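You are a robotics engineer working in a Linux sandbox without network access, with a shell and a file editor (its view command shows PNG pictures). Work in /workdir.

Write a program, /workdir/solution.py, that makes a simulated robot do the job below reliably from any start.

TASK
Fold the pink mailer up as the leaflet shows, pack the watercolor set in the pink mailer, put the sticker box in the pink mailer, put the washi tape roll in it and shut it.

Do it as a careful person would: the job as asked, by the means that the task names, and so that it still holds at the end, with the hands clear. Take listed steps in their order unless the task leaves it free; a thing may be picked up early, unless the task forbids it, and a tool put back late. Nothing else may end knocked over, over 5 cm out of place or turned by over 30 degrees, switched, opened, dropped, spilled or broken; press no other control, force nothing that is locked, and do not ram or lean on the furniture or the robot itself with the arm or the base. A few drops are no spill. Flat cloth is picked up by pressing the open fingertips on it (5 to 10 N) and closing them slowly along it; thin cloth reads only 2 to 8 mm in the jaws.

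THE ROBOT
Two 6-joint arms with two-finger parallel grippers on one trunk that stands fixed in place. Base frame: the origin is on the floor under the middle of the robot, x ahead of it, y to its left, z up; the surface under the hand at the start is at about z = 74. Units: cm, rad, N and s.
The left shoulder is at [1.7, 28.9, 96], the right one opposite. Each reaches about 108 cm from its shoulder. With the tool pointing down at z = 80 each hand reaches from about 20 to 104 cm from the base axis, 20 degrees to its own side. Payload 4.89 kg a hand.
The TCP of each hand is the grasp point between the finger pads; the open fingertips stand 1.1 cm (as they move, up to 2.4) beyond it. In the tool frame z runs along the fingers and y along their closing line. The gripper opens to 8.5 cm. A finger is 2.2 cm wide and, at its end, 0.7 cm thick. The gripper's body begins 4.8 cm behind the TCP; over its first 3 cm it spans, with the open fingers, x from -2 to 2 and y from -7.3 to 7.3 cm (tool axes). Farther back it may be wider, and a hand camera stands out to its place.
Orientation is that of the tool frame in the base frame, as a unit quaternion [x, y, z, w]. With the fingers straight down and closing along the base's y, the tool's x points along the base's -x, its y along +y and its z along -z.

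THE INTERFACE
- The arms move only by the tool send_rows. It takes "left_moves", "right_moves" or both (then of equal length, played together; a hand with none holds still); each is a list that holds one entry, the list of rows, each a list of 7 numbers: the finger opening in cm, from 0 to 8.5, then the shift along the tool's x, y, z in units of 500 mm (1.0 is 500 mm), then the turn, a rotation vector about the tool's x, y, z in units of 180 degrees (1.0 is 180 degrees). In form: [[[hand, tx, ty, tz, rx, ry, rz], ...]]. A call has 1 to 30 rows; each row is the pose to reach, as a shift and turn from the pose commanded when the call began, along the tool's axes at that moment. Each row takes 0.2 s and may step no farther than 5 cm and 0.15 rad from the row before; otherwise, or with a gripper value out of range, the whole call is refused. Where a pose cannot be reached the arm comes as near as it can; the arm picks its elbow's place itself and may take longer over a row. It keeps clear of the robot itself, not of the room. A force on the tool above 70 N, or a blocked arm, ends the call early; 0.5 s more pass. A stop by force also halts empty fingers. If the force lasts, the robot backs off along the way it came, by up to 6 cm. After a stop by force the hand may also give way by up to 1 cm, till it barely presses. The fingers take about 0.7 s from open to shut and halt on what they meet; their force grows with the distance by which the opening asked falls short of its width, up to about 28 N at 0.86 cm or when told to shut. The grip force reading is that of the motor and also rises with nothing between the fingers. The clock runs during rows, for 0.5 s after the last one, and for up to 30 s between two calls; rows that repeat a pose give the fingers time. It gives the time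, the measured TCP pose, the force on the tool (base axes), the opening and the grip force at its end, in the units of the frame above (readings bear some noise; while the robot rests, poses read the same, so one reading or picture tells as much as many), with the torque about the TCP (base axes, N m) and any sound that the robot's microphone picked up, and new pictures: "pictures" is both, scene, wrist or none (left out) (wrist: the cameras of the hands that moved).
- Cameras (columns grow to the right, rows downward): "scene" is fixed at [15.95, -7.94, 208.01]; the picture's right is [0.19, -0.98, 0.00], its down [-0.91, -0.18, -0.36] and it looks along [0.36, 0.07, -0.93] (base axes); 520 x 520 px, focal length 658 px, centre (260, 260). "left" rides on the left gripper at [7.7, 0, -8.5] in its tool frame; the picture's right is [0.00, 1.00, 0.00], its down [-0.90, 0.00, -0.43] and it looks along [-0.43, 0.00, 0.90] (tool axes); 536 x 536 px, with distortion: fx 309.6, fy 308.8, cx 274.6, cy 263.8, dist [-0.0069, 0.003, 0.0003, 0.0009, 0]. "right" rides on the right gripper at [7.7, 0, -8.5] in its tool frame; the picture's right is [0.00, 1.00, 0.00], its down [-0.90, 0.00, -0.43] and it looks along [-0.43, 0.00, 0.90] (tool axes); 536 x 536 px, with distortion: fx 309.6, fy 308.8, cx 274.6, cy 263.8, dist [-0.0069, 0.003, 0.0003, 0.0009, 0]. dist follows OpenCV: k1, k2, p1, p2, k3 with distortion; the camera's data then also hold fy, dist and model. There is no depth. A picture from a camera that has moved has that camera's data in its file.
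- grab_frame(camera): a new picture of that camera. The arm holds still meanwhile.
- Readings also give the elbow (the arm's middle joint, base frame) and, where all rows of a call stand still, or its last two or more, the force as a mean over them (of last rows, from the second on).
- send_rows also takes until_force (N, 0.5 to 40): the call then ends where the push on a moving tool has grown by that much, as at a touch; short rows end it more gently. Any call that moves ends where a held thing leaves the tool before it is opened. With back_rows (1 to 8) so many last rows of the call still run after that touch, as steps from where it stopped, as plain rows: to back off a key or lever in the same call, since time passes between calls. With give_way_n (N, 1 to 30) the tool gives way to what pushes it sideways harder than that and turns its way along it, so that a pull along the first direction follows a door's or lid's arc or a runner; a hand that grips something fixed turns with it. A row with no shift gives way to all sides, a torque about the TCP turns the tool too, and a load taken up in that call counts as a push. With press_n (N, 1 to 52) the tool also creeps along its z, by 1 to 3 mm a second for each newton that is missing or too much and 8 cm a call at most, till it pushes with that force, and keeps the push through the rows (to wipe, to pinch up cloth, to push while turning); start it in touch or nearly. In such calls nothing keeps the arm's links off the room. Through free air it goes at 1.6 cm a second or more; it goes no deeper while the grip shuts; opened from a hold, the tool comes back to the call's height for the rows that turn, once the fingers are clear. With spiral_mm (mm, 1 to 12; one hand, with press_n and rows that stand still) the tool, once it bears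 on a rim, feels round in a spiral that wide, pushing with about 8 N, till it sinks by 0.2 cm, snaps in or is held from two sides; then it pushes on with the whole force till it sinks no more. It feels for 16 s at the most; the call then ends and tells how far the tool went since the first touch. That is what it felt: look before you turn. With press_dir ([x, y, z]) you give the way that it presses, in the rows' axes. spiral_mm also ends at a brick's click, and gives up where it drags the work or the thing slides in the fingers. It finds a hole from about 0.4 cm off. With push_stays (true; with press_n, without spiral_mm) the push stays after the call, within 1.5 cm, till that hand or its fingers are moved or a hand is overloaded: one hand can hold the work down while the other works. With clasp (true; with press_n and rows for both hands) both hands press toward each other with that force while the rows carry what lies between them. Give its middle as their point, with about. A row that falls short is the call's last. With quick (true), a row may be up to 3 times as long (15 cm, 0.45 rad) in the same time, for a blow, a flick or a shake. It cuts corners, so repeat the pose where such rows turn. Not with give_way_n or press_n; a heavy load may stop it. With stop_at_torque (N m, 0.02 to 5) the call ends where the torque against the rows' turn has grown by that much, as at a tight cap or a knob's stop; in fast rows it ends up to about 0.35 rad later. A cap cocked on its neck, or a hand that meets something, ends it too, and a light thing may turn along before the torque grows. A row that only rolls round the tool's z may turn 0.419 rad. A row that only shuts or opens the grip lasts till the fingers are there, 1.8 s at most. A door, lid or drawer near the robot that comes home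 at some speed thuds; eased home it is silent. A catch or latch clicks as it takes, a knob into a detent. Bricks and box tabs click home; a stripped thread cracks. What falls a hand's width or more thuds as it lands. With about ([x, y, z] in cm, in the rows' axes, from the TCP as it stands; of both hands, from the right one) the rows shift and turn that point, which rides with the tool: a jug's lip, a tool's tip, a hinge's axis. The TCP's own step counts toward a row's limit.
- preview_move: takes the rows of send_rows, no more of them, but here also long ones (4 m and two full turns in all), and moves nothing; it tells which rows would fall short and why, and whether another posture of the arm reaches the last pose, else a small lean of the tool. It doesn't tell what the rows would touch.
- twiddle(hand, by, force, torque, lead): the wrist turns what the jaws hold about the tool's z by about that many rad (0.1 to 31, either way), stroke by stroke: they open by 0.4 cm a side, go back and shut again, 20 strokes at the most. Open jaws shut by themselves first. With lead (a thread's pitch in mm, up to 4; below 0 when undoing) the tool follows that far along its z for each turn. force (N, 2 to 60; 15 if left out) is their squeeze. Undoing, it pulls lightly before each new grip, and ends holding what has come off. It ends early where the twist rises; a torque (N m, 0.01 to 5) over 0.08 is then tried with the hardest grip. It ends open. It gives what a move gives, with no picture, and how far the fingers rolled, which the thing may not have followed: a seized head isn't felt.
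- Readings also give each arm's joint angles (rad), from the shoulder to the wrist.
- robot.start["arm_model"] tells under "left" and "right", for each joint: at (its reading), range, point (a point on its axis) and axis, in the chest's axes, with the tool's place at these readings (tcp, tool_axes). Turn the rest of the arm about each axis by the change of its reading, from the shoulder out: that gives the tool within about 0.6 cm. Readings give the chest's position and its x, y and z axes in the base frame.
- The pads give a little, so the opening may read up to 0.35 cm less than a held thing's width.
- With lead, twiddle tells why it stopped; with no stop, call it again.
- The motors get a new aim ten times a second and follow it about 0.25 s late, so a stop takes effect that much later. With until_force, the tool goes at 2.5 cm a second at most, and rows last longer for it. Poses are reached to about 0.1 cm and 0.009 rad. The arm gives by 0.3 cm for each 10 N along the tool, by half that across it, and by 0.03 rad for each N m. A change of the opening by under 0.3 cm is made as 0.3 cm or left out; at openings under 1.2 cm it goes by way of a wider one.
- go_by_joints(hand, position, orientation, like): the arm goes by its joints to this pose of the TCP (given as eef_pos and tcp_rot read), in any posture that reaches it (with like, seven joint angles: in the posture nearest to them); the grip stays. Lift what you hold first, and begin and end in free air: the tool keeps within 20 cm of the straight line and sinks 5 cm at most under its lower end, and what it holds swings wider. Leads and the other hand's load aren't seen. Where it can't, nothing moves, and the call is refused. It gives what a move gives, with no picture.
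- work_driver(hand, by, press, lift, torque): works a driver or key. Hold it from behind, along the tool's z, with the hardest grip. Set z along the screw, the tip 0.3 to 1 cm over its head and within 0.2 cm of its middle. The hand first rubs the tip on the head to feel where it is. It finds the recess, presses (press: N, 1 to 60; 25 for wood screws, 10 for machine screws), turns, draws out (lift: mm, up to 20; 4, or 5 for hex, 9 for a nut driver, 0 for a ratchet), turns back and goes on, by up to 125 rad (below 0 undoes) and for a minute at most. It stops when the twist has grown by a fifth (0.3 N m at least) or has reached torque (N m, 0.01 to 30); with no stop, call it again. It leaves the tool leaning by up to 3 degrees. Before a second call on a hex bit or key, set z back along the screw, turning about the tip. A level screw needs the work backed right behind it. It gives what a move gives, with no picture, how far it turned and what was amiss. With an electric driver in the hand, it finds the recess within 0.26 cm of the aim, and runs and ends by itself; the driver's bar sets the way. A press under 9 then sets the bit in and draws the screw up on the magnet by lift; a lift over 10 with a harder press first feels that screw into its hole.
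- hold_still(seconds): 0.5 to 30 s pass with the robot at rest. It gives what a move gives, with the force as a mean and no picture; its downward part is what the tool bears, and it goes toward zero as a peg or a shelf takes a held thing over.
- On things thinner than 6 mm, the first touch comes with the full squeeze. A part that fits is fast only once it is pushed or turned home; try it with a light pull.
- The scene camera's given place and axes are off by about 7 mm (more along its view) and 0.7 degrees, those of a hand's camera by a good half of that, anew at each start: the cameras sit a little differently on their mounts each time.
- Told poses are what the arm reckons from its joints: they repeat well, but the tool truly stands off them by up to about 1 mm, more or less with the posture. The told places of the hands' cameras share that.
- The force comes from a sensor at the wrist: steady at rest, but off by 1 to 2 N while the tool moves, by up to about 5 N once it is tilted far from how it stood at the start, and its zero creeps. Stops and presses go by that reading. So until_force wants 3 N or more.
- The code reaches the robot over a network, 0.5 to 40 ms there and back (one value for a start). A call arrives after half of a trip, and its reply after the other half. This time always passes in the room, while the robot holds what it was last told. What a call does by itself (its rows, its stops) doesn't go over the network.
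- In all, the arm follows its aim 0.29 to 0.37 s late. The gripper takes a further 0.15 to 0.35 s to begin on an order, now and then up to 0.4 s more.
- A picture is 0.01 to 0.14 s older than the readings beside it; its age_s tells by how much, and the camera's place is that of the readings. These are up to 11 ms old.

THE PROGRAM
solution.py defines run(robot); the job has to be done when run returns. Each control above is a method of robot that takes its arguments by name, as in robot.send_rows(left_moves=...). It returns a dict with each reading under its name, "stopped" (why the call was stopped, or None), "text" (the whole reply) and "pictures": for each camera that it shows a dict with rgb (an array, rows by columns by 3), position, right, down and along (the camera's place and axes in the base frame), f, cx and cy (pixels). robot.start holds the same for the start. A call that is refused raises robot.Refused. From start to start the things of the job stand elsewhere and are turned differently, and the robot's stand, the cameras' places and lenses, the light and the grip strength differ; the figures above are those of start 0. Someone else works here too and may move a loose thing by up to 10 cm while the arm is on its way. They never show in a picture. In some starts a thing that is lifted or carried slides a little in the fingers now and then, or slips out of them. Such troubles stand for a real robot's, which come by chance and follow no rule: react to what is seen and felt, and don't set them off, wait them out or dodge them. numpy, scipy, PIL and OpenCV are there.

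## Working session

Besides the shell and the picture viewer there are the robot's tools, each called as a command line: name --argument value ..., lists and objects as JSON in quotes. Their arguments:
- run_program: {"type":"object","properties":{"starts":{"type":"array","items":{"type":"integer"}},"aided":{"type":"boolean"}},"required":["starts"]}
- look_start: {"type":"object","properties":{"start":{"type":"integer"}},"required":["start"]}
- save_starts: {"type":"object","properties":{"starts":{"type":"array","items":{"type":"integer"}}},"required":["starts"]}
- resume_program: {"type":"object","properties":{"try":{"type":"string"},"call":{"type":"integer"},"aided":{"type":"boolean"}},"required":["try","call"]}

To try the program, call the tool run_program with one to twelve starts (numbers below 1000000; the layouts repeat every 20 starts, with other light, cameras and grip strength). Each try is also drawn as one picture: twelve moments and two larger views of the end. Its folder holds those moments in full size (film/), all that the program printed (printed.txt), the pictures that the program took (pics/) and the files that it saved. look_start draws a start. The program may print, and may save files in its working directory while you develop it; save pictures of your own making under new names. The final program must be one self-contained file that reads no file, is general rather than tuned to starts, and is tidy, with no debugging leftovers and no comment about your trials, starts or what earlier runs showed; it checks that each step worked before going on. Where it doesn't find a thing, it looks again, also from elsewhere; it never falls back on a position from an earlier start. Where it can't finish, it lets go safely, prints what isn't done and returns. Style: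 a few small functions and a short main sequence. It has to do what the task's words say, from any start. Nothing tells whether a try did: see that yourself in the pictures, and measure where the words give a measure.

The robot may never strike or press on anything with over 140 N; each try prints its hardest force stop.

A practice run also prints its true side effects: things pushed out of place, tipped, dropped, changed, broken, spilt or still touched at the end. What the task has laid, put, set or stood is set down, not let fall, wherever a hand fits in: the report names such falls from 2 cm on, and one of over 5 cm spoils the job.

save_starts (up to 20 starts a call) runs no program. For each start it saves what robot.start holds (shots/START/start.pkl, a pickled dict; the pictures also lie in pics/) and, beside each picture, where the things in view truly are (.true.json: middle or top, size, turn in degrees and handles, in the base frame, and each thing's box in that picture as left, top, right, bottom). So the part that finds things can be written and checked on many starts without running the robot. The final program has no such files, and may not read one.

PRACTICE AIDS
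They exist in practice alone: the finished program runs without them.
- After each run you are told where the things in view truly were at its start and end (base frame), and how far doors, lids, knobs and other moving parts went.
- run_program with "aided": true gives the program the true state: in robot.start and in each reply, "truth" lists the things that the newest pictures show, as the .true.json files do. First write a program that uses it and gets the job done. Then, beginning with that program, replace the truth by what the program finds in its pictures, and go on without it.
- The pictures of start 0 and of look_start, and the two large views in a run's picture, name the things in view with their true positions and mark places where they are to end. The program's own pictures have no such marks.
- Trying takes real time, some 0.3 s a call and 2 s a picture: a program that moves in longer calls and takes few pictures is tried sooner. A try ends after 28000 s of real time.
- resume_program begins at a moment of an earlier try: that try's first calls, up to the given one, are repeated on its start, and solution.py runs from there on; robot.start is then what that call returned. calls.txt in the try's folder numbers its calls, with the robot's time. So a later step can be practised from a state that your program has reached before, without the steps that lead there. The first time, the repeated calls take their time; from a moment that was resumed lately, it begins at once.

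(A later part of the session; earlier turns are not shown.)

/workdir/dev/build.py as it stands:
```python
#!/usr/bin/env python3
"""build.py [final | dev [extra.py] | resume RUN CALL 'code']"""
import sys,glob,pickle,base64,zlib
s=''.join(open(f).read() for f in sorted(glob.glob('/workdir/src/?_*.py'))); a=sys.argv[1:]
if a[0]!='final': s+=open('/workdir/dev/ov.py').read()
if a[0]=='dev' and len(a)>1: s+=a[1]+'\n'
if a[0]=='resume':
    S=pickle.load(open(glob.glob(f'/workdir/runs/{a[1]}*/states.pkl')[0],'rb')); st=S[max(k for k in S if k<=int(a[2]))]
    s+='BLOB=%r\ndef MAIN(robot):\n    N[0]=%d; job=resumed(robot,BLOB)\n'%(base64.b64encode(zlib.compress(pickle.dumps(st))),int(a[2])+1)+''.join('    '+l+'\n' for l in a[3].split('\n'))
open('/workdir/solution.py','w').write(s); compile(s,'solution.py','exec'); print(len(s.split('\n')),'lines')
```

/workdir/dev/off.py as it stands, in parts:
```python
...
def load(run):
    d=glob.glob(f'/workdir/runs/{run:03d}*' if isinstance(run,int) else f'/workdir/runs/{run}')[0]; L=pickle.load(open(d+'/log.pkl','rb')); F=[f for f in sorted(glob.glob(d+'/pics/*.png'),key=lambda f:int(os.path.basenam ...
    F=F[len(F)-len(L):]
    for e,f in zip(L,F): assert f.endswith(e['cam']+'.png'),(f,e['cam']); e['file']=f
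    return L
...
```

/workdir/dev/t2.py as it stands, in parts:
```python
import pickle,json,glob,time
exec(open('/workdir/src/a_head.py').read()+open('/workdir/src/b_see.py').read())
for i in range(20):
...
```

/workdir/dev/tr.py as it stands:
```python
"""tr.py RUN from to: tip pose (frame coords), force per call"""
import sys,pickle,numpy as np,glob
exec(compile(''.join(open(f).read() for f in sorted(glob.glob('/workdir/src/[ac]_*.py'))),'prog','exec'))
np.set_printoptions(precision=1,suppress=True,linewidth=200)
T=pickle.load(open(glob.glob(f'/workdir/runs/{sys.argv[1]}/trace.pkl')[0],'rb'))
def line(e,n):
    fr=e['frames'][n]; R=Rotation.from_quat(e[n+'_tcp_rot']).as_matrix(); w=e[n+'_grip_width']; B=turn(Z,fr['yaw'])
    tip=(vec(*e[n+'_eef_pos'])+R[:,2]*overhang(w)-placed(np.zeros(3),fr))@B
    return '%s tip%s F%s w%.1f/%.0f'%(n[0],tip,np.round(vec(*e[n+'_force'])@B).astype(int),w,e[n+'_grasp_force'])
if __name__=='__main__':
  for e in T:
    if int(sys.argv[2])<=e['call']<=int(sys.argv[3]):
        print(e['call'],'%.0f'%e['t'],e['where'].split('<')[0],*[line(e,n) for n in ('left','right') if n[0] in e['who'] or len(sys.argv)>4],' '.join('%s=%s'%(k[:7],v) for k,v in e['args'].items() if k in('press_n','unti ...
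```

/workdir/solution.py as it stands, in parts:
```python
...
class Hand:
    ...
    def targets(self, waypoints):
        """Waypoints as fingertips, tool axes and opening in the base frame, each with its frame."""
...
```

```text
truly, at the start (base frame, cm): pink mailer middle [59.5, -10.8, 74.1], turned -73.0 degrees; watercolor set middle [54.8, 21.9, 74.8], turned 0.0 degrees; pink mailer inside top [59.9, -10.7, 74.3], turned -73.0 degrees; sticker box middle [62.2, -45.9, 74.8], turned 129.0 degrees; washi tape roll middle [75.6, -34.2, 74.8], turned -2.0 degrees; pink mailer right inner wall middle [65.3, -29.1, 74.1], turned to 0.0 degrees (shut 90.0, open 0.0); pink mailer left inner wall middle [53.8, 7.5, 74.1], turned to 0.0 degrees (shut 90.0, open 0.0); pink mailer left wall top middle [54.8, 4.2, 74.1], turned to 0.0 degrees (shut 90.0, open 0.0); pink mailer left outer wall middle [55.9, 0.8, 74.1], turned to -0.0 degrees (shut 90.0, open 0.0); pink mailer right front ear middle [54.4, -23.9, 74.1], turned to -0.0 degrees (shut 90.0, open 0.0); yellow painting t-shirt middle [69.7, -68.0, 76.2], its own corners (two of the hem, then the upper outer ends) [[64.7, -70.3, 74.3], [70.1, -67.4, 74.2], [73.0, -74.2, 74.1], [65.3, -56.5, 74.1]], the middle of its top edge [74.2, -64.5, 74.2], 22% lying open; pink mailer right wall top middle [64.2, -25.8, 74.1], turned to 0.0 degrees (shut 90.0, open 0.0); pink mailer left back ear middle [64.6, 2.3, 74.1], turned to 0.0 degrees (shut 90.0, open 0.0); pink mailer left front ear middle [47.9, -2.9, 74.1], turned to -0.0 degrees (shut 90.0, open 0.0); pink mailer right outer wall middle [63.1, -22.3, 74.1], turned to -0.0 degrees (shut 90.0, open 0.0); pink mailer left lid wing middle [73.4, 4.1, 74.1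], turned to 0.0 degrees (shut 90.0, open 0.0)
truly, at the end (base frame, cm): pink mailer middle [54.7, -0.5, 74.1], turned -92.0 degrees; watercolor set middle [57.7, -0.6, 75.1], turned 88.0 degrees; pink mailer inside top [55.1, -0.5, 74.3], turned -92.0 degrees; pink mailer right wall top middle [54.4, -9.0, 80.7], turned to 88.0 degrees (shut 90.0, open 0.0); pink mailer left wall top middle [55.1, 8.0, 80.7], turned to 85.0 degrees (shut 90.0, open 0.0); cup lid middle [53.0, 34.0, 75.1], turned 90.0 degrees; pink mailer right outer wall middle [54.4, -9.3, 77.4], turned to 89.6 degrees (shut 90.0, open 0.0); cup lid middle [61.2, 34.0, 75.1], turned 90.0 degrees; pink mailer right lid wing middle [54.6, -8.2, 78.0], turned to 89.1 degrees (shut 90.0, open 0.0); pink mailer left outer wall middle [55.1, 8.4, 77.4], turned to 89.6 degrees (shut 90.0, open 0.0); pink mailer right inner wall middle [54.5, -8.6, 77.5], turned to 91.4 degrees (shut 90.0, open 0.0); pink mailer left lid wing middle [55.2, 7.3, 78.0], turned to 89.1 degrees (shut 90.0, open 0.0); pink mailer left inner wall middle [55.0, 7.7, 77.5], turned to 94.3 degrees (shut 90.0, open 0.0); pink mailer right front ear middle [51.3, -8.9, 77.3], turned to 89.5 degrees (shut 90.0, open 0.0); pink mailer left front ear middle [51.9, 8.1, 77.3], turned to 89.5 degrees (shut 90.0, open 0.0); poaching cup middle [53.0, 42.5, 75.8], turned -90.0 degrees
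truly, parts that move: pink mailer right inner wall turns from 90 (shut) to 0 (open) degrees: 0 at the start, 0 to 109.9 on the way, 91.4 at the end; pink mailer left inner wall turns from 90 (shut) to 0 (open) degrees: 0 at the start, 0 to 110.7 on the way, 94.3 at the end; pink mailer left wall top turns from 90 (shut) to 0 (open) degrees: 0 at the start, 0 to 86.4 on the way, 85 at the end; pink mailer left outer wall turns from 90 (shut) to 0 (open) degrees: -0 at the start, -0 to 90.4 on the way, 89.6 at the end; pink mailer right front ear turns from 90 (shut) to 0 (open) degrees: -0 at the start, -27.5 to 163.2 on the way, 89.5 at the end; pink mailer right wall top turns from 90 (shut) to 0 (open) degrees: 0 at the start, 0 to 99.1 on the way, 88 at the end; pink mailer left back ear turns from 90 (shut) to 0 (open) degrees: 0 at the start, -22.9 to 158.6 on the way, 89.5 at the end; pink mailer left front ear turns from 90 (shut) to 0 (open) degrees: -0 at the start, -27.5 to 159.4 on the way, 89.5 at the end
 16 survey edge 44.72 (0.02 0.08 0.4) (0.08 0.06 0.4) (0.13 0.16 0.3) (-0.06 0.16 0.0)
    goal y 0 ['water']
    packed water [-0.1  3.   1.1] yaw 0 tilt 0
    packed stick [ 0.6 -1.7  1.1] yaw -1 tilt 0
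    packed water [-0.   3.   1.1] yaw 0 tilt 0
    packed stick [ 3.7 -1.7  1.1] yaw 0 tilt 0
    packed washi [-3.5 -1.6  1.1] yaw -90 tilt 0
final lid=91 lwt=85 liw=94
end t700 calls 309 real 3438 01:19

start 138: the program ran to its end; ended at 682 s after 292 calls; force stops 0; side effects: none; picture: runs/055_start138/film.png
truly, at the start (base frame, cm): pink mailer middle [63.2, 7.8, 74.1], turned -61.0 degrees; watercolor set middle [67.1, 32.9, 74.8], turned -179.0 degrees; pink mailer inside top [63.5, 7.9, 74.3], turned -61.0 degrees; sticker box middle [67.1, -24.3, 74.8], turned 63.0 degrees; washi tape roll middle [56.8, -33.9, 74.8], turned 125.0 degrees; pink mailer left back ear middle [65.6, 21.6, 74.1], turned to 0.0 degrees (shut 90.0, open 0.0); pink mailer left wall top middle [55.6, 21.5, 74.1], turned to 0.0 degrees (shut 90.0, open 0.0); pink mailer left outer wall middle [57.4, 18.4, 74.1], turned to -0.0 degrees (shut 90.0, open 0.0); pink mailer left inner wall middle [53.9, 24.6, 74.1], turned to 0.0 degrees (shut 90.0, open 0.0); pink mailer left lid wing middle [73.8, 25.1, 74.1], turned to 0.0 degrees (shut 90.0, open 0.0); pink mailer back wall middle [71.0, 12.1, 74.1], turned to -0.0 degrees (shut 90.0, open 0.0); pink mailer lid middle [78.7, 16.3, 74.1], turned to -0.0 degrees (shut 90.0, open 0.0); pink mailer left front ear middle [50.2, 13.2, 74.1], turned to -0.0 degrees (shut 90.0, open 0.0); pink mailer right front ear middle [60.8, -6.1, 74.1], turned to -0.0 degrees (shut 90.0, open 0.0); cup lid middle [61.2, 44.0, 75.1], turned 90.0 degrees; cup lid middle [69.4, 44.0, 75.1], turned 90.0 degrees
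truly, at the end (base frame, cm): pink mailer middle [54.3, 2.2, 74.1], turned -91.0 degrees; watercolor set middle [57.2, 2.1, 75.1], turned -91.0 degrees; pink mailer inside top [54.7, 2.2, 74.3], turned -91.0 degrees; sticker box middle [52.3, -1.4, 75.1], turned 89.0 degrees; pink mailer left wall top middle [54.5, 10.7, 80.7], turned to 90.1 degrees (shut 90.0, open 0.0); pink mailer right wall top middle [54.2, -6.3, 80.7], turned to 88.3 degrees (shut 90.0, open 0.0); pink mailer left outer wall middle [54.5, 11.1, 77.4], turned to 89.6 degrees (shut 90.0, open 0.0); pink mailer right outer wall middle [54.2, -6.6, 77.4], turned to 89.6 degrees (shut 90.0, open 0.0); pink mailer left lid wing middle [54.6, 9.9, 78.0], turned to 89.3 degrees (shut 90.0, open 0.0); pink mailer right lid wing middle [54.3, -5.5, 78.0], turned to 90.9 degrees (shut 90.0, open 0.0); pink mailer left inner wall middle [54.5, 10.4, 77.5], turned to 89.3 degrees (shut 90.0, open 0.0); pink mailer left front ear middle [51.3, 10.8, 77.3], turned to 89.5 degrees (shut 90.0, open 0.0); pink mailer right inner wall middle [54.2, -5.9, 77.5], turned to 91.1 degrees (shut 90.0, open 0.0); pink mailer lid middle [54.4, 2.2, 80.4], turned to 91.4 degrees (shut 90.0, open 0.0); cup lid middle [69.4, 44.0, 75.1], turned 90.0 degrees; pink mailer front wall middle [48.6, 2.3, 77.4], turned to 89.4 degrees (shut 90.0, open 0.0)
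truly, parts that move: pink mailer left back ear turns from 90 (shut) to 0 (open) degrees: 0 at the start, -22.7 to 157.5 on the way, 89.5 at the end; pink mailer left wall top turns from 90 (shut) to 0 (open) degrees: 0 at the start, 0 to 91.1 on the way, 90.1 at the end; pink mailer left outer wall turns from 90 (shut) to 0 (open) degrees: -0 at the start, -0 to 90.5 on the way, 89.6 at the end; pink mailer left inner wall turns from 90 (shut) to 0 (open) degrees: 0 at the start, 0 to 110.6 on the way, 89.3 at the end; pink mailer left lid wing turns from 90 (shut) to 0 (open) degrees: 0 at the start, 0 to 154.7 on the way, 89.3 at the end; pink mailer back wall turns from 90 (shut) to 0 (open) degrees: -0 at the start, -0.5 to 144.6 on the way, 90.9 at the end; pink mailer lid turns from 90 (shut) to 0 (open) degrees: -0 at the start, -38.7 to 91.5 on the way, 91.4 at the end; pink mailer left front ear turns from 90 (shut) to 0 (open) degrees: -0 at the start, -27.7 to 162.6 on the way, 89.5 at the end
 16 survey edge 44.62 (-0.09 0.02 -0.1) (-0.14 0.12 0.5) (-0.04 0.14 -0.6) (0.00 0.01 0.0)
    goal y 2 []
    packed water [0.1 3.  1.1] yaw 0 tilt 0
    packed stick [ 0.7 -1.8  1.1] yaw 0 tilt 0
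    load washi (-0.23 0.08 0.0) dz 0.00 tilt 0 w 4.31 f 18
    packed water [0.1 3.  1.1] yaw 0 tilt 0
    packed stick [ 3.8 -1.8  1.1] yaw 1 tilt 0
    packed washi [-3.5 -1.7  1.1] yaw 31 tilt 0
final lid=91
end t682 calls 292 real 3583 01:17
```

```bash
cd /workdir/dev; python3 - <<'E'
import pickle
for s in (126,100,46):
    T=pickle.load(open(f'/workdir/runs/055_start{s}/trace.pkl','rb'))
    for i,t in enumerate(T):
        if t['stop'] and 'held thing' in t['stop']:
            w=t['who'][0]; n='left' if w=='l' else 'right'
            print(s,t['call'],t['where'],round(t['t']),t['stop'][:90],t[n+'_eef_pos'],t[n+'_grip_width'])
E
python3 locks2.py 055 2>&1 | tail -30
```

```text
126 138 roll_over<lock_side 366 stopped in row 4 (left hand): the held thing left the tool; the commanded pose is now the  [42.63, 8.64, 78.32] 1.57
126 194 carry<bring 481 stopped in row 3 (left hand): the held thing left the tool; the commanded pose is now the  [81.29, 22.49, 78.41] 6.84
100 101 roll_over<lock_side 285 stopped in row 6 (left hand): the held thing left the tool; the commanded pose is now the  [41.55, 7.96, 79.58] 1.39
100 224 carry<bring 502 stopped in row 14 (right hand): the held thing left the tool; the commanded pose is now th [54.28, -23.03, 78.85] 3.8
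46 146 roll_over<lock_side 381 stopped in row 4 (left hand): the held thing left the tool; the commanded pose is now the  [42.67, 8.72, 78.19] 1.49
46 236 carry<bring 561 stopped in row 9 (right hand): the held thing left the tool; the commanded pose is now the [61.62, -24.56, 78.55] 5.69
055_start100 inset 14.7 1.8 | l n=2 in2.0 z2.0 w0.96/36 z2.0 w0.96/37 z1.2 w1.51/0 | r n=1 in2.2 z2.8 w1.04/37 z2.8 w1.04/37 z1.1 w1.57/2
055_start101 inset 8.6 1.5 | l n=1 in1.7 z2.2 w0.95/19 z2.1 w0.95/19 z1.1 w1.44/0 | r n=1 in2.0 z2.3 w0.99/35 z2.3 w0.99/35 z1.0 w1.52/2
055_start120 inset 14.7 1.6 | l n=2 in1.7 z2.2 w0.96/41 z2.1 w0.96/41 z1.2 w1.52/0 | r n=1 in2.1 z2.2 w1.00/39 z2.2 w1.00/38 z0.9 w1.56/0
055_start126 inset 14.4 1.7 | l n=1 in1.9 z2.2 w0.96/29 z2.2 w0.99/29 z1.1 w1.45/0 | r n=1 in2.4 z2.9 w1.04/28 z2.9 w1.04/29 z1.0 w1.57/2
055_start127 inset 9.7 2.2 | l n=2 in2.4 z2.1 w0.99/35 z2.1 w0.99/35 z1.2 w1.57/0 | r n=2 in2.8 z3.3 w1.92/27 z3.3 w1.89/26 z3.1 w1.95/14
055_start131 inset 9.5 2.0 | l n=2 in2.2 z2.3 w1.00/34 z2.2 w1.00/33 z1.1 w1.52/3 | r n=1 in2.8 z2.2 w1.00/40 z2.2 w1.00/40 z1.0 w1.55/0
055_start133 inset 8.4 2.1 | l n=2 in2.2 z2.2 w0.95/39 z2.2 w0.95/38 z1.2 w1.53/0 | r n=1 in2.5 z2.5 w0.99/39 z2.5 w1.05/40 z1.1 w1.53/2
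055_start134 inset 9.9 2.2 | l n=2 in2.3 z2.0 w0.92/44 z2.0 w0.92/44 z1.3 w1.48/0 | r n=1 in2.6 z3.3 w1.09/43 z3.3 w1.09/44 z1.1 w1.56/2
055_start136 inset 9.7 1.9 | l n=1 in2.1 z2.1 w1.00/29 z2.1 w1.00/29 z1.1 w1.44/0 | r n=1 in2.6 z3.2 w1.08/24 z3.2 w1.08/25 z1.1 w1.60/2
055_start138 inset 9.7 2.0 | l n=2 in2.2 z2.2 w0.99/25 z2.2 w0.99/26 z1.2 w1.52/2 | r n=1 in2.6 z2.8 w1.08/26 z2.8 w1.08/26 z1.0 w1.64/2
055_start46 inset 14.2 1.9 | l n=1 in2.0 z2.1 w1.01/20 z2.1 w1.01/20 z1.0 w1.49/0 | r n=2 in2.3 z2.8 w1.68/13 z2.3 w1.68/13 z1.3 w1.73/4
055_start48 inset 8.0 2.0 | l n=1 in2.2 z2.4 w0.95/24 z2.3 w0.99/24 z1.1 w1.48/0 | r n=2 in2.7 z3.0 w1.75/16 z3.0 w1.71/16 z1.9 w1.75/7
```

```bash
cd /workdir/dev; python3 - <<'E'
s=open('/workdir/src/b_see.py').read(); open('/workdir/src/b_see.py','w').write(s.rstrip('\n')+'\n')
import glob
for f in sorted(glob.glob('/workdir/src/?_*.py'))[1:]:
    s=open(f).read(); open(f,'w').write('\n\n'+s.strip('\n')+'\n')
E
./build.py final; cd ..; python3 -m pyflakes solution.py 2>&1 | head; awk 'length>120' solution.py | wc -l; python3 - <<'E'
import ast,re
src=open('/workdir/solution.py').read(); t=ast.parse(src)
names=[]
for n in ast.walk(t):
    if isinstance(n,(ast.FunctionDef,ast.ClassDef)): names.append(n.name)
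for n in t.body:
    if isinstance(n,ast.Assign):
        for x in ast.walk(n.targets[0]):
            if isinstance(x,ast.Name): names.append(x.id)
print([n for n in set(names) if len(re.findall(r'\b'+n+r'\b',src))<2])
attrs=set(re.findall(r'self\.(\w+)',src)); print([a for a in attrs if len(re.findall(r'\.'+a+r'\b',src))<2])
print([l for l in src.split('\n') if re.search(r'truth|open\(|pickle|start \d|trial',l)])
print(re.findall(r'\n{4,}',src), max((n.end_lineno-n.lineno,n.name) for n in ast.walk(t) if isinstance(n,ast.FunctionDef)))
E
cp solution.py dev/sol056.py; rm -rf src_056; cp -r src src_056
```

```text
1254 lines
python3.13: No module named pyflakes
0
['run']
[]
[]
['\n\n\n\n\n'] (26, 'fit')
```

```bash
cd /workdir; grep -n -B3 -A6 -Pzo '.*\n{4,}.*\n' solution.py | tr '\0' '\n' | head; python3 - <<'E'
import re,glob
for f in sorted(glob.glob('/workdir/src/?_*.py')):
    s=open(f).read(); t=re.sub(r'\n{4,}','\n\n\n',s)
    if f.endswith('a_head.py'): t=t.rstrip('\n')+'\n'
    open(f,'w').write(t)
E
dev/build.py final; grep -c -Pzo '\n{4,}' solution.py; cp solution.py dev/sol056.py; rm -rf src_056; cp -r src src_056
```

```text
1:GOODS = (WATERCOLOR, STICKERS, WASHI)




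# ---------------------------------------------------------------- pictures

1252 lines
0
```

run_program --starts '[1000,1001,1002,1003,1004,1005,1006,1009,1010,1015,1017,1019]' --aided false

```text
start 1000: the program ran to its end; ended at 683 s after 290 calls; force stops 0; side effects: none; picture: runs/056_start1000/film.png
truly, at the start (base frame, cm): pink mailer middle [56.3, -13.3, 74.1], turned -38.0 degrees; watercolor set middle [58.4, 28.4, 74.8], turned -145.0 degrees; pink mailer inside top [56.5, -13.0, 74.3], turned -38.0 degrees; sticker box middle [55.4, -38.6, 74.8], turned -89.0 degrees; washi tape roll middle [81.9, -33.1, 74.8], turned 149.0 degrees; pink mailer right inner wall middle [71.4, -25.2, 74.1], turned to 0.0 degrees (shut 90.0, open 0.0); pink mailer left lid wing middle [59.2, 6.8, 74.1], turned to 0.0 degrees (shut 90.0, open 0.0); pink mailer right front ear middle [59.5, -27.0, 74.1], turned to -0.0 degrees (shut 90.0, open 0.0); pink mailer right wall top middle [68.6, -23.0, 74.1], turned to 0.0 degrees (shut 90.0, open 0.0); pink mailer left back ear middle [53.0, 0.3, 74.1], turned to 0.0 degrees (shut 90.0, open 0.0); pink mailer right outer wall middle [65.8, -20.8, 74.1], turned to -0.0 degrees (shut 90.0, open 0.0); yellow painting t-shirt middle [64.7, -63.0, 76.2], its own corners (two of the hem, then the upper outer ends) [[59.6, -65.3, 74.3], [65.1, -62.4, 74.2], [67.9, -69.2, 74.1], [60.3, -51.5, 74.1]], the middle of its top edge [69.2, -59.5, 74.2], 22% lying open; pink mailer lid middle [67.2, 0.6, 74.1], turned to -0.0 degrees (shut 90.0, open 0.0); pink mailer back wall middle [61.8, -6.3, 74.1], turned to -0.0 degrees (shut 90.0, open 0.0); pink mailer left wall top middle [43.9, -3.7, 74.1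], turned to -0.0 degrees (shut 90.0, open 0.0); pink mailer left outer wall middle [46.8, -5.9, 74.1], turned to -0.0 degrees (shut 90.0, open 0.0)
truly, at the end (base frame, cm): pink mailer middle [54.3, -1.0, 74.1], turned -90.0 degrees; watercolor set middle [57.2, -0.9, 75.1], turned -90.0 degrees; pink mailer inside top [54.7, -1.0, 74.3], turned -90.0 degrees; pink mailer left wall top middle [54.2, 7.6, 80.6], turned to 90.6 degrees (shut 90.0, open 0.0); pink mailer right wall top middle [54.3, -9.5, 80.7], turned to 88.7 degrees (shut 90.0, open 0.0); pink mailer left outer wall middle [54.2, 7.9, 77.4], turned to 89.6 degrees (shut 90.0, open 0.0); pink mailer right outer wall middle [54.3, -9.8, 77.4], turned to 89.6 degrees (shut 90.0, open 0.0); pink mailer left lid wing middle [54.4, 6.7, 78.0], turned to 91.3 degrees (shut 90.0, open 0.0); pink mailer right lid wing middle [54.4, -8.6, 78.0], turned to 90.3 degrees (shut 90.0, open 0.0); pink mailer left inner wall middle [54.2, 7.2, 77.4], turned to 88.8 degrees (shut 90.0, open 0.0); pink mailer right inner wall middle [54.3, -9.1, 77.5], turned to 90.7 degrees (shut 90.0, open 0.0); pink mailer right front ear middle [51.1, -9.5, 77.3], turned to 89.5 degrees (shut 90.0, open 0.0); pink mailer left front ear middle [51.0, 7.5, 77.3], turned to 89.6 degrees (shut 90.0, open 0.0); cup lid middle [56.2, 39.0, 75.1], turned 90.0 degrees; cup lid middle [48.0, 39.0, 75.1], turned 90.0 degrees; pink mailer lid middle [54.3, -1.0, 80.4], turned to 91.4 degrees (shut 90.0, open 0.0)
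truly, parts that move: pink mailer right inner wall turns from 90 (shut) to 0 (open) degrees: 0 at the start, 0 to 110.5 on the way, 90.7 at the end; pink mailer left lid wing turns from 90 (shut) to 0 (open) degrees: 0 at the start, 0 to 158.1 on the way, 91.3 at the end; pink mailer right front ear turns from 90 (shut) to 0 (open) degrees: -0 at the start, -33.8 to 157.2 on the way, 89.5 at the end; pink mailer right wall top turns from 90 (shut) to 0 (open) degrees: 0 at the start, 0 to 99.2 on the way, 88.7 at the end; pink mailer left back ear turns from 90 (shut) to 0 (open) degrees: 0 at the start, -23.1 to 159.3 on the way, 89.5 at the end; pink mailer right outer wall turns from 90 (shut) to 0 (open) degrees: -0 at the start, -0 to 90.4 on the way, 89.6 at the end; pink mailer lid turns from 90 (shut) to 0 (open) degrees: -0 at the start, -38.3 to 91.5 on the way, 91.4 at the end; pink mailer back wall turns from 90 (shut) to 0 (open) degrees: -0 at the start, -0.5 to 144.8 on the way, 90.9 at the end

start 1001: the program ran to its end; ended at 776 s after 330 calls; force stops 0; side effects: none; picture: runs/056_start1001/film.png
truly, at the start (base frame, cm): pink mailer middle [78.4, -8.5, 74.1], turned 65.0 degrees; watercolor set middle [70.2, 29.5, 74.8], turned 27.0 degrees; pink mailer inside top [78.0, -8.4, 74.3], turned 65.0 degrees; sticker box middle [57.1, -18.6, 74.8], turned 172.0 degrees; washi tape roll middle [69.0, -36.5, 74.8], turned 78.0 degrees; pink mailer right lid wing middle [66.6, 8.1, 74.1], turned to 0.0 degrees (shut 90.0, open 0.0); pink mailer tuck flap middle [54.8, 2.5, 74.1], turned to -0.0 degrees (shut 90.0, open 0.0); pink mailer lid middle [62.4, -1.1, 74.1], turned to -0.0 degrees (shut 90.0, open 0.0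); pink mailer right back ear middle [75.1, 5.1, 74.1], turned to 0.0 degrees (shut 90.0, open 0.0); cup lid middle [58.0, 39.0, 75.1], turned 90.0 degrees; pink mailer left inner wall middle [70.3, -25.9, 74.1], turned to 0.0 degrees (shut 90.0, open 0.0); pink mailer back wall middle [70.3, -4.8, 74.1], turned to -0.0 degrees (shut 90.0, open 0.0); cup lid middle [66.2, 39.0, 75.1], turned 90.0 degrees; pink mailer left lid wing middle [58.1, -10.2, 74.1], turned to 0.0 degrees (shut 90.0, open 0.0); pink mailer left wall top middle [71.8, -22.7, 74.1], turned to 0.0 degrees (shut 90.0, open 0.0); yellow painting t-shirt middle [74.7, -63.0, 76.2], its own corners (two of the hem, then the upper outer ends) [[69.6, -65.3, 74.3], [75.1, -62.4, 74.2], [77.9, -69.2, 74.1], [70.3, -51.5, 74.1]], the middle of its top edge [79.2, -59.5, 74.2], 22% lying open
truly, at the end (base frame, cm): pink mailer middle [58.5, -0.6, 74.1], turned -91.0 degrees; watercolor set middle [61.4, -0.6, 75.1], turned 89.0 degrees; pink mailer inside top [58.9, -0.6, 74.3], turned -91.0 degrees; pink mailer left wall top middle [58.7, 7.9, 80.7], turned to 86.7 degrees (shut 90.0, open 0.0); pink mailer right wall top middle [58.4, -9.1, 80.6], turned to 91.7 degrees (shut 90.0, open 0.0); pink mailer left outer wall middle [58.7, 8.3, 77.4], turned to 89.6 degrees (shut 90.0, open 0.0); pink mailer right outer wall middle [58.4, -9.4, 77.4], turned to 89.6 degrees (shut 90.0, open 0.0); pink mailer left lid wing middle [58.8, 7.1, 78.0], turned to 91.2 degrees (shut 90.0, open 0.0); pink mailer right lid wing middle [58.5, -8.3, 78.0], turned to 90.4 degrees (shut 90.0, open 0.0); pink mailer left inner wall middle [58.7, 7.6, 77.5], turned to 92.6 degrees (shut 90.0, open 0.0); pink mailer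 right inner wall middle [58.4, -8.7, 77.4], turned to 87.7 degrees (shut 90.0, open 0.0); cup lid middle [58.0, 39.0, 75.1], turned 90.0 degrees; cup lid middle [66.2, 39.0, 75.1], turned 90.0 degrees; pink mailer lid middle [58.6, -0.6, 80.4], turned to 91.4 degrees (shut 90.0, open 0.0); cup lid middle [74.4, 39.0, 75.1], turned 90.0 degrees; poaching cup middle [58.0, 47.5, 75.8], turned -90.0 degrees
truly, parts that move: pink mailer right lid wing turns from 90 (shut) to 0 (open) degrees: 0 at the start, 0 to 156.6 on the way, 90.4 at the end; pink mailer tuck flap turns from 90 (shut) to 0 (open) degrees: -0 at the start, -0 to 121.2 on the way, 88.1 at the end; pink mailer lid turns from 90 (shut) to 0 (open) degrees: -0 at the start, -37.6 to 91.5 on the way, 91.4 at the end; pink mailer right back ear turns from 90 (shut) to 0 (open) degrees: 0 at the start, -15.3 to 158.5 on the way, 89.5 at the end; pink mailer left inner wall turns from 90 (shut) to 0 (open) degrees: 0 at the start, 0 to 110.3 on the way, 92.6 at the end; pink mailer back wall turns from 90 (shut) to 0 (open) degrees: -0 at the start, -0.6 to 144.7 on the way, 90.9 at the end; pink mailer left lid wing turns from 90 (shut) to 0 (open) degrees: 0 at the start, 0 to 157.9 on the way, 91.2 at the end; pink mailer left wall top turns from 90 (shut) to 0 (open) degrees: 0 at the start, 0 to 87.9 on the way, 86.7 at the end

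start 1002: the program ran to its end; ended at 742 s after 330 calls; force stops 0; side effects: none; picture: runs/056_start1002/film.png
truly, at the start (base frame, cm): pink mailer middle [70.0, -3.8, 74.1], turned -70.0 degrees; watercolor set middle [76.4, 18.6, 74.8], turned 21.0 degrees; pink mailer inside top [70.3, -3.6, 74.3], turned -70.0 degrees; sticker box middle [71.3, -42.9, 74.8], turned 48.0 degrees; washi tape roll middle [62.6, -29.1, 74.8], turned 109.0 degrees; pink mailer left inner wall middle [63.5, 14.3, 74.1], turned to 0.0 degrees (shut 90.0, open 0.0); pink mailer left wall top middle [64.7, 11.0, 74.1], turned to 0.0 degrees (shut 90.0, open 0.0); pink mailer left outer wall middle [65.9, 7.6, 74.1], turned to -0.0 degrees (shut 90.0, open 0.0); pink mailer left front ear middle [58.0, 3.6, 74.1], turned to -0.0 degrees (shut 90.0, open 0.0); pink mailer left back ear middle [74.5, 9.6, 74.1], turned to 0.0 degrees (shut 90.0, open 0.0); cup lid middle [63.0, 34.0, 75.1], turned 90.0 degrees; pink mailer left lid wing middle [83.2, 11.7, 74.1], turned to 0.0 degrees (shut 90.0, open 0.0); cup lid middle [71.2, 34.0, 75.1], turned 90.0 degrees; pink mailer front wall middle [61.6, -6.8, 74.1], turned to 0.0 degrees (shut 90.0, open 0.0); pink mailer back wall middle [78.4, -0.7, 74.1], turned to -0.0 degrees (shut 90.0, open 0.0); cup lid middle [79.4, 34.0, 75.1], turned 90.0 degrees
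truly, at the end (base frame, cm): pink mailer middle [63.4, -2.5, 74.1], turned -90.0 degrees; watercolor set middle [66.2, -2.4, 75.1], turned 90.0 degrees; pink mailer inside top [63.8, -2.5, 74.3], turned -90.0 degrees; pink mailer left wall top middle [63.3, 6.1, 80.7], turned to 87.2 degrees (shut 90.0, open 0.0); pink mailer right wall top middle [63.4, -11.0, 80.6], turned to 91.8 degrees (shut 90.0, open 0.0); pink mailer left outer wall middle [63.3, 6.4, 77.4], turned to 89.6 degrees (shut 90.0, open 0.0); cup lid middle [63.0, 34.0, 75.1], turned 90.0 degrees; pink mailer left lid wing middle [63.5, 5.2, 78.0], turned to 89.8 degrees (shut 90.0, open 0.0); pink mailer right outer wall middle [63.4, -11.3, 77.4], turned to 89.6 degrees (shut 90.0, open 0.0); pink mailer left inner wall middle [63.3, 5.7, 77.5], turned to 92.1 degrees (shut 90.0, open 0.0); pink mailer right lid wing middle [63.5, -10.2, 78.0], turned to 90.1 degrees (shut 90.0, open 0.0); pink mailer left front ear middle [60.2, 6.0, 77.3], turned to 89.6 degrees (shut 90.0, open 0.0); pink mailer right inner wall middle [63.4, -10.6, 77.4], turned to 87.6 degrees (shut 90.0, open 0.0); pink mailer right front ear middle [60.2, -11.0, 77.3], turned to 89.5 degrees (shut 90.0, open 0.0); cup lid middle [71.2, 34.0, 75.1], turned 90.0 degrees; pink mailer lid middle [63.4, -2.5, 80.4], turned to 91.4 degrees (shut 90.0, open 0.0)
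truly, parts that move: pink mailer left inner wall turns from 90 (shut) to 0 (open) degrees: 0 at the start, 0 to 110.2 on the way, 92.1 at the end; pink mailer left wall top turns from 90 (shut) to 0 (open) degrees: 0 at the start, 0 to 88.4 on the way, 87.2 at the end; pink mailer left outer wall turns from 90 (shut) to 0 (open) degrees: -0 at the start, -0 to 90.5 on the way, 89.6 at the end; pink mailer left front ear turns from 90 (shut) to 0 (open) degrees: -0 at the start, -27.9 to 163.2 on the way, 89.6 at the end; pink mailer left back ear turns from 90 (shut) to 0 (open) degrees: 0 at the start, -22.9 to 158.4 on the way, 89.5 at the end; pink mailer left lid wing turns from 90 (shut) to 0 (open) degrees: 0 at the start, 0 to 155.6 on the way, 89.8 at the end; pink mailer front wall turns from 90 (shut) to 0 (open) degrees: 0 at the start, -0.8 to 146.8 on the way, 89.4 at the end; pink mailer back wall turns from 90 (shut) to 0 (open) degrees: -0 at the start, -0.6 to 144.7 on the way, 90.9 at the end

start 1003: the program ran to its end; ended at 777 s after 338 calls; force stops 0; side effects: none; picture: runs/056_start1003/film.png
truly, at the start (base frame, cm): pink mailer middle [59.8, 6.1, 74.1], turned -14.0 degrees; watercolor set middle [44.7, 28.9, 74.8], turned 177.0 degrees; pink mailer inside top [59.9, 6.5, 74.3], turned -14.0 degrees; sticker box middle [44.8, -18.2, 74.8], turned 157.0 degrees; washi tape roll middle [61.9, -17.5, 74.8], turned -7.0 degrees; pink mailer lid middle [64.2, 23.2, 74.1], turned to -0.0 degrees (shut 90.0, open 0.0); pink mailer tuck flap middle [66.3, 31.3, 74.1], turned to -0.0 degrees (shut 90.0, open 0.0); pink mailer back wall middle [62.1, 14.8, 74.1], turned to -0.0 degrees (shut 90.0, open 0.0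); pink mailer left lid wing middle [54.5, 25.7, 74.1], turned to 0.0 degrees (shut 90.0, open 0.0); pink mailer right lid wing middle [74.0, 20.7, 74.1], turned to 0.0 degrees (shut 90.0, open 0.0); pink mailer left back ear middle [51.4, 17.4, 74.1], turned to 0.0 degrees (shut 90.0, open 0.0); pink mailer right back ear middle [72.7, 11.9, 74.1], turned to 0.0 degrees (shut 90.0, open 0.0); cup lid middle [64.4, 44.0, 75.1], turned 90.0 degrees; pink mailer front wall middle [57.6, -2.5, 74.1], turned to 0.0 degrees (shut 90.0, open 0.0); pink mailer right front ear middle [68.3, -5.1, 74.1], turned to -0.0 degrees (shut 90.0, open 0.0); pink mailer left outer wall middle [48.1, 9.1, 74.1], turned to -0.0 degrees (shut 90.0, open 0.0)
truly, at the end (base frame, cm): pink mailer middle [54.6, -2.0, 74.1], turned -89.0 degrees; watercolor set middle [57.5, -1.9, 75.1], turned 91.0 degrees; pink mailer inside top [55.0, -2.0, 74.3], turned -89.0 degrees; pink mailer left wall top middle [54.5, 6.5, 80.6], turned to 92.8 degrees (shut 90.0, open 0.0); pink mailer right wall top middle [54.7, -10.5, 80.7], turned to 88.9 degrees (shut 90.0, open 0.0); pink mailer left outer wall middle [54.5, 6.9, 77.4], turned to 89.6 degrees (shut 90.0, open 0.0); pink mailer right outer wall middle [54.7, -10.8, 77.4], turned to 89.6 degrees (shut 90.0, open 0.0); pink mailer left lid wing middle [54.6, 5.8, 78.0], turned to 89.1 degrees (shut 90.0, open 0.0); pink mailer right lid wing middle [54.8, -9.7, 78.0], turned to 89.4 degrees (shut 90.0, open 0.0); pink mailer left inner wall middle [54.5, 6.2, 77.4], turned to 86.5 degrees (shut 90.0, open 0.0); pink mailer right inner wall middle [54.7, -10.1, 77.5], turned to 90.4 degrees (shut 90.0, open 0.0); pink mailer lid middle [54.6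, -2.0, 80.4], turned to 91.5 degrees (shut 90.0, open 0.0); cup lid middle [48.0, 44.0, 75.1], turned 90.0 degrees; pink mailer back wall middle [60.2, -1.9, 77.4], turned to 90.9 degrees (shut 90.0, open 0.0); pink mailer front wall middle [48.9, -2.0, 77.4], turned to 89.4 degrees (shut 90.0, open 0.0); pink mailer tuck flap middle [49.2, -2.0, 77.3], turned to 88.1 degrees (shut 90.0, open 0.0)
truly, parts that move: pink mailer lid turns from 90 (shut) to 0 (open) degrees: -0 at the start, -39 to 91.5 on the way, 91.5 at the end; pink mailer tuck flap turns from 90 (shut) to 0 (open) degrees: -0 at the start, -0 to 122.1 on the way, 88.1 at the end; pink mailer back wall turns from 90 (shut) to 0 (open) degrees: -0 at the start, -0.5 to 144.8 on the way, 90.9 at the end; pink mailer left lid wing turns from 90 (shut) to 0 (open) degrees: 0 at the start, 0 to 154 on the way, 89.1 at the end; pink mailer right lid wing turns from 90 (shut) to 0 (open) degrees: 0 at the start, 0 to 154.9 on the way, 89.4 at the end; pink mailer left back ear turns from 90 (shut) to 0 (open) degrees: 0 at the start, -23.2 to 156.6 on the way, 89.5 at the end; pink mailer right back ear turns from 90 (shut) to 0 (open) degrees: 0 at the start, -15.4 to 156.7 on the way, 89.5 at the end; pink mailer front wall turns from 90 (shut) to 0 (open) degrees: 0 at the start, -0.6 to 147.1 on the way, 89.4 at the end

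start 1004: the program ran to its end; ended at 712 s after 312 calls; force stops 0; side effects: none; picture: runs/056_start1004/film.png
truly, at the start (base frame, cm): pink mailer middle [57.0, -1.8, 74.1], turned -63.0 degrees; watercolor set middle [68.1, 25.9, 74.8], turned -90.0 degrees; pink mailer inside top [57.3, -1.6, 74.3], turned -63.0 degrees; sticker box middle [48.5, -35.1, 74.8], turned 113.0 degrees; washi tape roll middle [47.4, -25.3, 74.8], turned 26.0 degrees; yellow painting t-shirt middle [64.7, -58.0, 76.2], its own corners (two of the hem, then the upper outer ends) [[59.6, -60.3, 74.3], [65.1, -57.4, 74.2], [67.9, -64.2, 74.1], [60.3, -46.5, 74.1]], the middle of its top edge [69.2, -54.5, 74.2], 22% lying open; pink mailer left back ear middle [59.8, 12.0, 74.1], turned to 0.0 degrees (shut 90.0, open 0.0); pink mailer left lid wing middle [68.1, 15.2, 74.1], turned to 0.0 degrees (shut 90.0, open 0.0); pink mailer left outer wall middle [51.5, 9.0, 74.1], turned to -0.0 degrees (shut 90.0, open 0.0); pink mailer left wall top middle [49.9, 12.2, 74.1], turned to 0.0 degrees (shut 90.0, open 0.0); pink mailer left inner wall middle [48.3, 15.4, 74.1], turned to 0.0 degrees (shut 90.0, open 0.0); pink mailer back wall middle [64.9, 2.3, 74.1], turned to -0.0 degrees (shut 90.0, open 0.0); pink mailer right inner wall middle [65.7, -18.9, 74.1], turned to 0.0 degrees (shut 90.0, open 0.0); pink mailer lid middle [72.7, 6.2, 74.1], turned to -0.0 degrees (shut 90.0, open 0.0); pink mailer left front ear middle [44.2, 4.1, 74.1], turned to -0.0 degrees (shut 90.0, open 0.0); pink mailer right wall top middle [64.1, -15.7, 74.1], turned to 0.0 degrees (shut 90.0, open 0.0)
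truly, at the end (base frame, cm): pink mailer middle [54.3, -0.1, 74.1], turned -90.0 degrees; watercolor set middle [57.3, -0.1, 75.1], turned -91.0 degrees; pink mailer inside top [54.7, -0.1, 74.3], turned -90.0 degrees; pink mailer left wall top middle [54.4, 8.4, 80.6], turned to 92.9 degrees (shut 90.0, open 0.0); pink mailer right wall top middle [54.3, -8.6, 80.7], turned to 88.2 degrees (shut 90.0, open 0.0); pink mailer left outer wall middle [54.4, 8.7, 77.4], turned to 89.6 degrees (shut 90.0, open 0.0); pink mailer right outer wall middle [54.3, -9.0, 77.4], turned to 89.6 degrees (shut 90.0, open 0.0); pink mailer left lid wing middle [54.6, 7.6, 78.0], turned to 89.9 degrees (shut 90.0, open 0.0); pink mailer right lid wing middle [54.4, -7.8, 78.0], turned to 89.7 degrees (shut 90.0, open 0.0); pink mailer left inner wall middle [54.4, 8.0, 77.4], turned to 86.5 degrees (shut 90.0, open 0.0); pink mailer right inner wall middle [54.3, -8.2, 77.5], turned to 91.2 degrees (shut 90.0, open 0.0); pink mailer lid middle [54.4, -0.1, 80.4], turned to 91.4 degrees (shut 90.0, open 0.0); cup lid middle [56.2, 44.0, 75.1], turned 90.0 degrees; cup lid middle [48.0, 44.0, 75.1], turned 90.0 degrees; pink mailer back wall middle [59.9, -0.2, 77.4], turned to 90.9 degrees (shut 90.0, open 0.0); pink mailer front wall middle [48.7, -0.1, 77.4], turned to 89.4 degrees (shut 90.0, open 0.0)
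truly, parts that move: pink mailer left back ear turns from 90 (shut) to 0 (open) degrees: 0 at the start, -23.1 to 157.3 on the way, 89.5 at the end; pink mailer left lid wing turns from 90 (shut) to 0 (open) degrees: 0 at the start, 0 to 155.7 on the way, 89.9 at the end; pink mailer left outer wall turns from 90 (shut) to 0 (open) degrees: -0 at the start, -0 to 90.5 on the way, 89.6 at the end; pink mailer left wall top turns from 90 (shut) to 0 (open) degrees: 0 at the start, 0 to 94 on the way, 92.9 at the end; pink mailer left inner wall turns from 90 (shut) to 0 (open) degrees: 0 at the start, 0 to 111 on the way, 86.5 at the end; pink mailer back wall turns from 90 (shut) to 0 (open) degrees: -0 at the start, -0.7 to 144.8 on the way, 90.9 at the end; pink mailer right inner wall turns from 90 (shut) to 0 (open) degrees: 0 at the start, 0 to 109.8 on the way, 91.2 at the end; pink mailer lid turns from 90 (shut) to 0 (open) degrees: -0 at the start, -39.1 to 91.5 on the way, 91.4 at the end

start 1005: the program ran to its end; ended at 739 s after 313 calls; force stops 0; side effects: none; picture: runs/056_start1005/film.png
truly, at the start (base frame, cm): pink mailer middle [66.9, 2.8, 74.1], turned -161.0 degrees; watercolor set middle [56.9, 22.5, 74.8], turned 165.0 degrees; pink mailer inside top [67.0, 2.5, 74.3], turned -161.0 degrees; sticker box middle [56.7, -29.8, 74.8], turned 173.0 degrees; washi tape roll middle [68.6, -36.1, 74.8], turned 133.0 degrees; cup lid middle [58.0, 34.0, 75.1], turned 90.0 degrees; cup lid middle [66.2, 34.0, 75.1], turned 90.0 degrees; pink mailer front wall middle [64.0, 11.2, 74.1], turned to 0.0 degrees (shut 90.0, open 0.0); poaching cup middle [58.0, 42.5, 75.8], turned -90.0 degrees; cup lid middle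 [74.4, 34.0, 75.1], turned 90.0 degrees; pink mailer left front ear middle [74.5, 14.7, 74.1], turned to -0.0 degrees (shut 90.0, open 0.0); pink mailer right front ear middle [53.7, 7.6, 74.1], turned to -0.0 degrees (shut 90.0, open 0.0); poaching cup middle [66.2, 42.5, 75.8], turned -90.0 degrees; poaching cup middle [74.4, 42.5, 75.8], turned -90.0 degrees; pink mailer right lid wing middle [63.1, -17.1, 74.1], turned to 0.0 degrees (shut 90.0, open 0.0); cup lid middle [82.6, 34.0, 75.1], turned 90.0 degrees
truly, at the end (base frame, cm): pink mailer middle [58.3, 0.5, 74.1], turned -91.0 degrees; watercolor set middle [61.2, 0.5, 75.1], turned 89.0 degrees; pink mailer inside top [58.7, 0.5, 74.3], turned -91.0 degrees; pink mailer right wall top middle [58.2, -8.0, 80.7], turned to 88.6 degrees (shut 90.0, open 0.0); pink mailer left wall top middle [58.4, 9.0, 80.6], turned to 93.3 degrees (shut 90.0, open 0.0); pink mailer right outer wall middle [58.2, -8.3, 77.4], turned to 89.6 degrees (shut 90.0, open 0.0); pink mailer left outer wall middle [58.4, 9.4, 77.4], turned to 89.6 degrees (shut 90.0, open 0.0); pink mailer right lid wing middle [58.3, -7.2, 78.0], turned to 89.4 degrees (shut 90.0, open 0.0); pink mailer left lid wing middle [58.5, 8.3, 78.0], turned to 89.4 degrees (shut 90.0, open 0.0); pink mailer right inner wall middle [58.2, -7.6, 77.5], turned to 90.7 degrees (shut 90.0, open 0.0); pink mailer right front ear middle [55.0, -7.9, 77.3], turned to 89.5 degrees (shut 90.0, open 0.0); pink mailer left inner wall middle [58.4, 8.7, 77.4], turned to 86.0 degrees (shut 90.0, open 0.0); pink mailer left front ear middle [55.2, 9.1, 77.3], turned to 89.5 degrees (shut 90.0, open 0.0); poaching cup middle [58.0, 42.5, 75.8], turned -90.0 degrees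; poaching cup middle [66.2, 42.5, 75.8], turned -90.0 degrees; cup lid middle [74.4, 34.0, 75.1], turned 90.0 degrees
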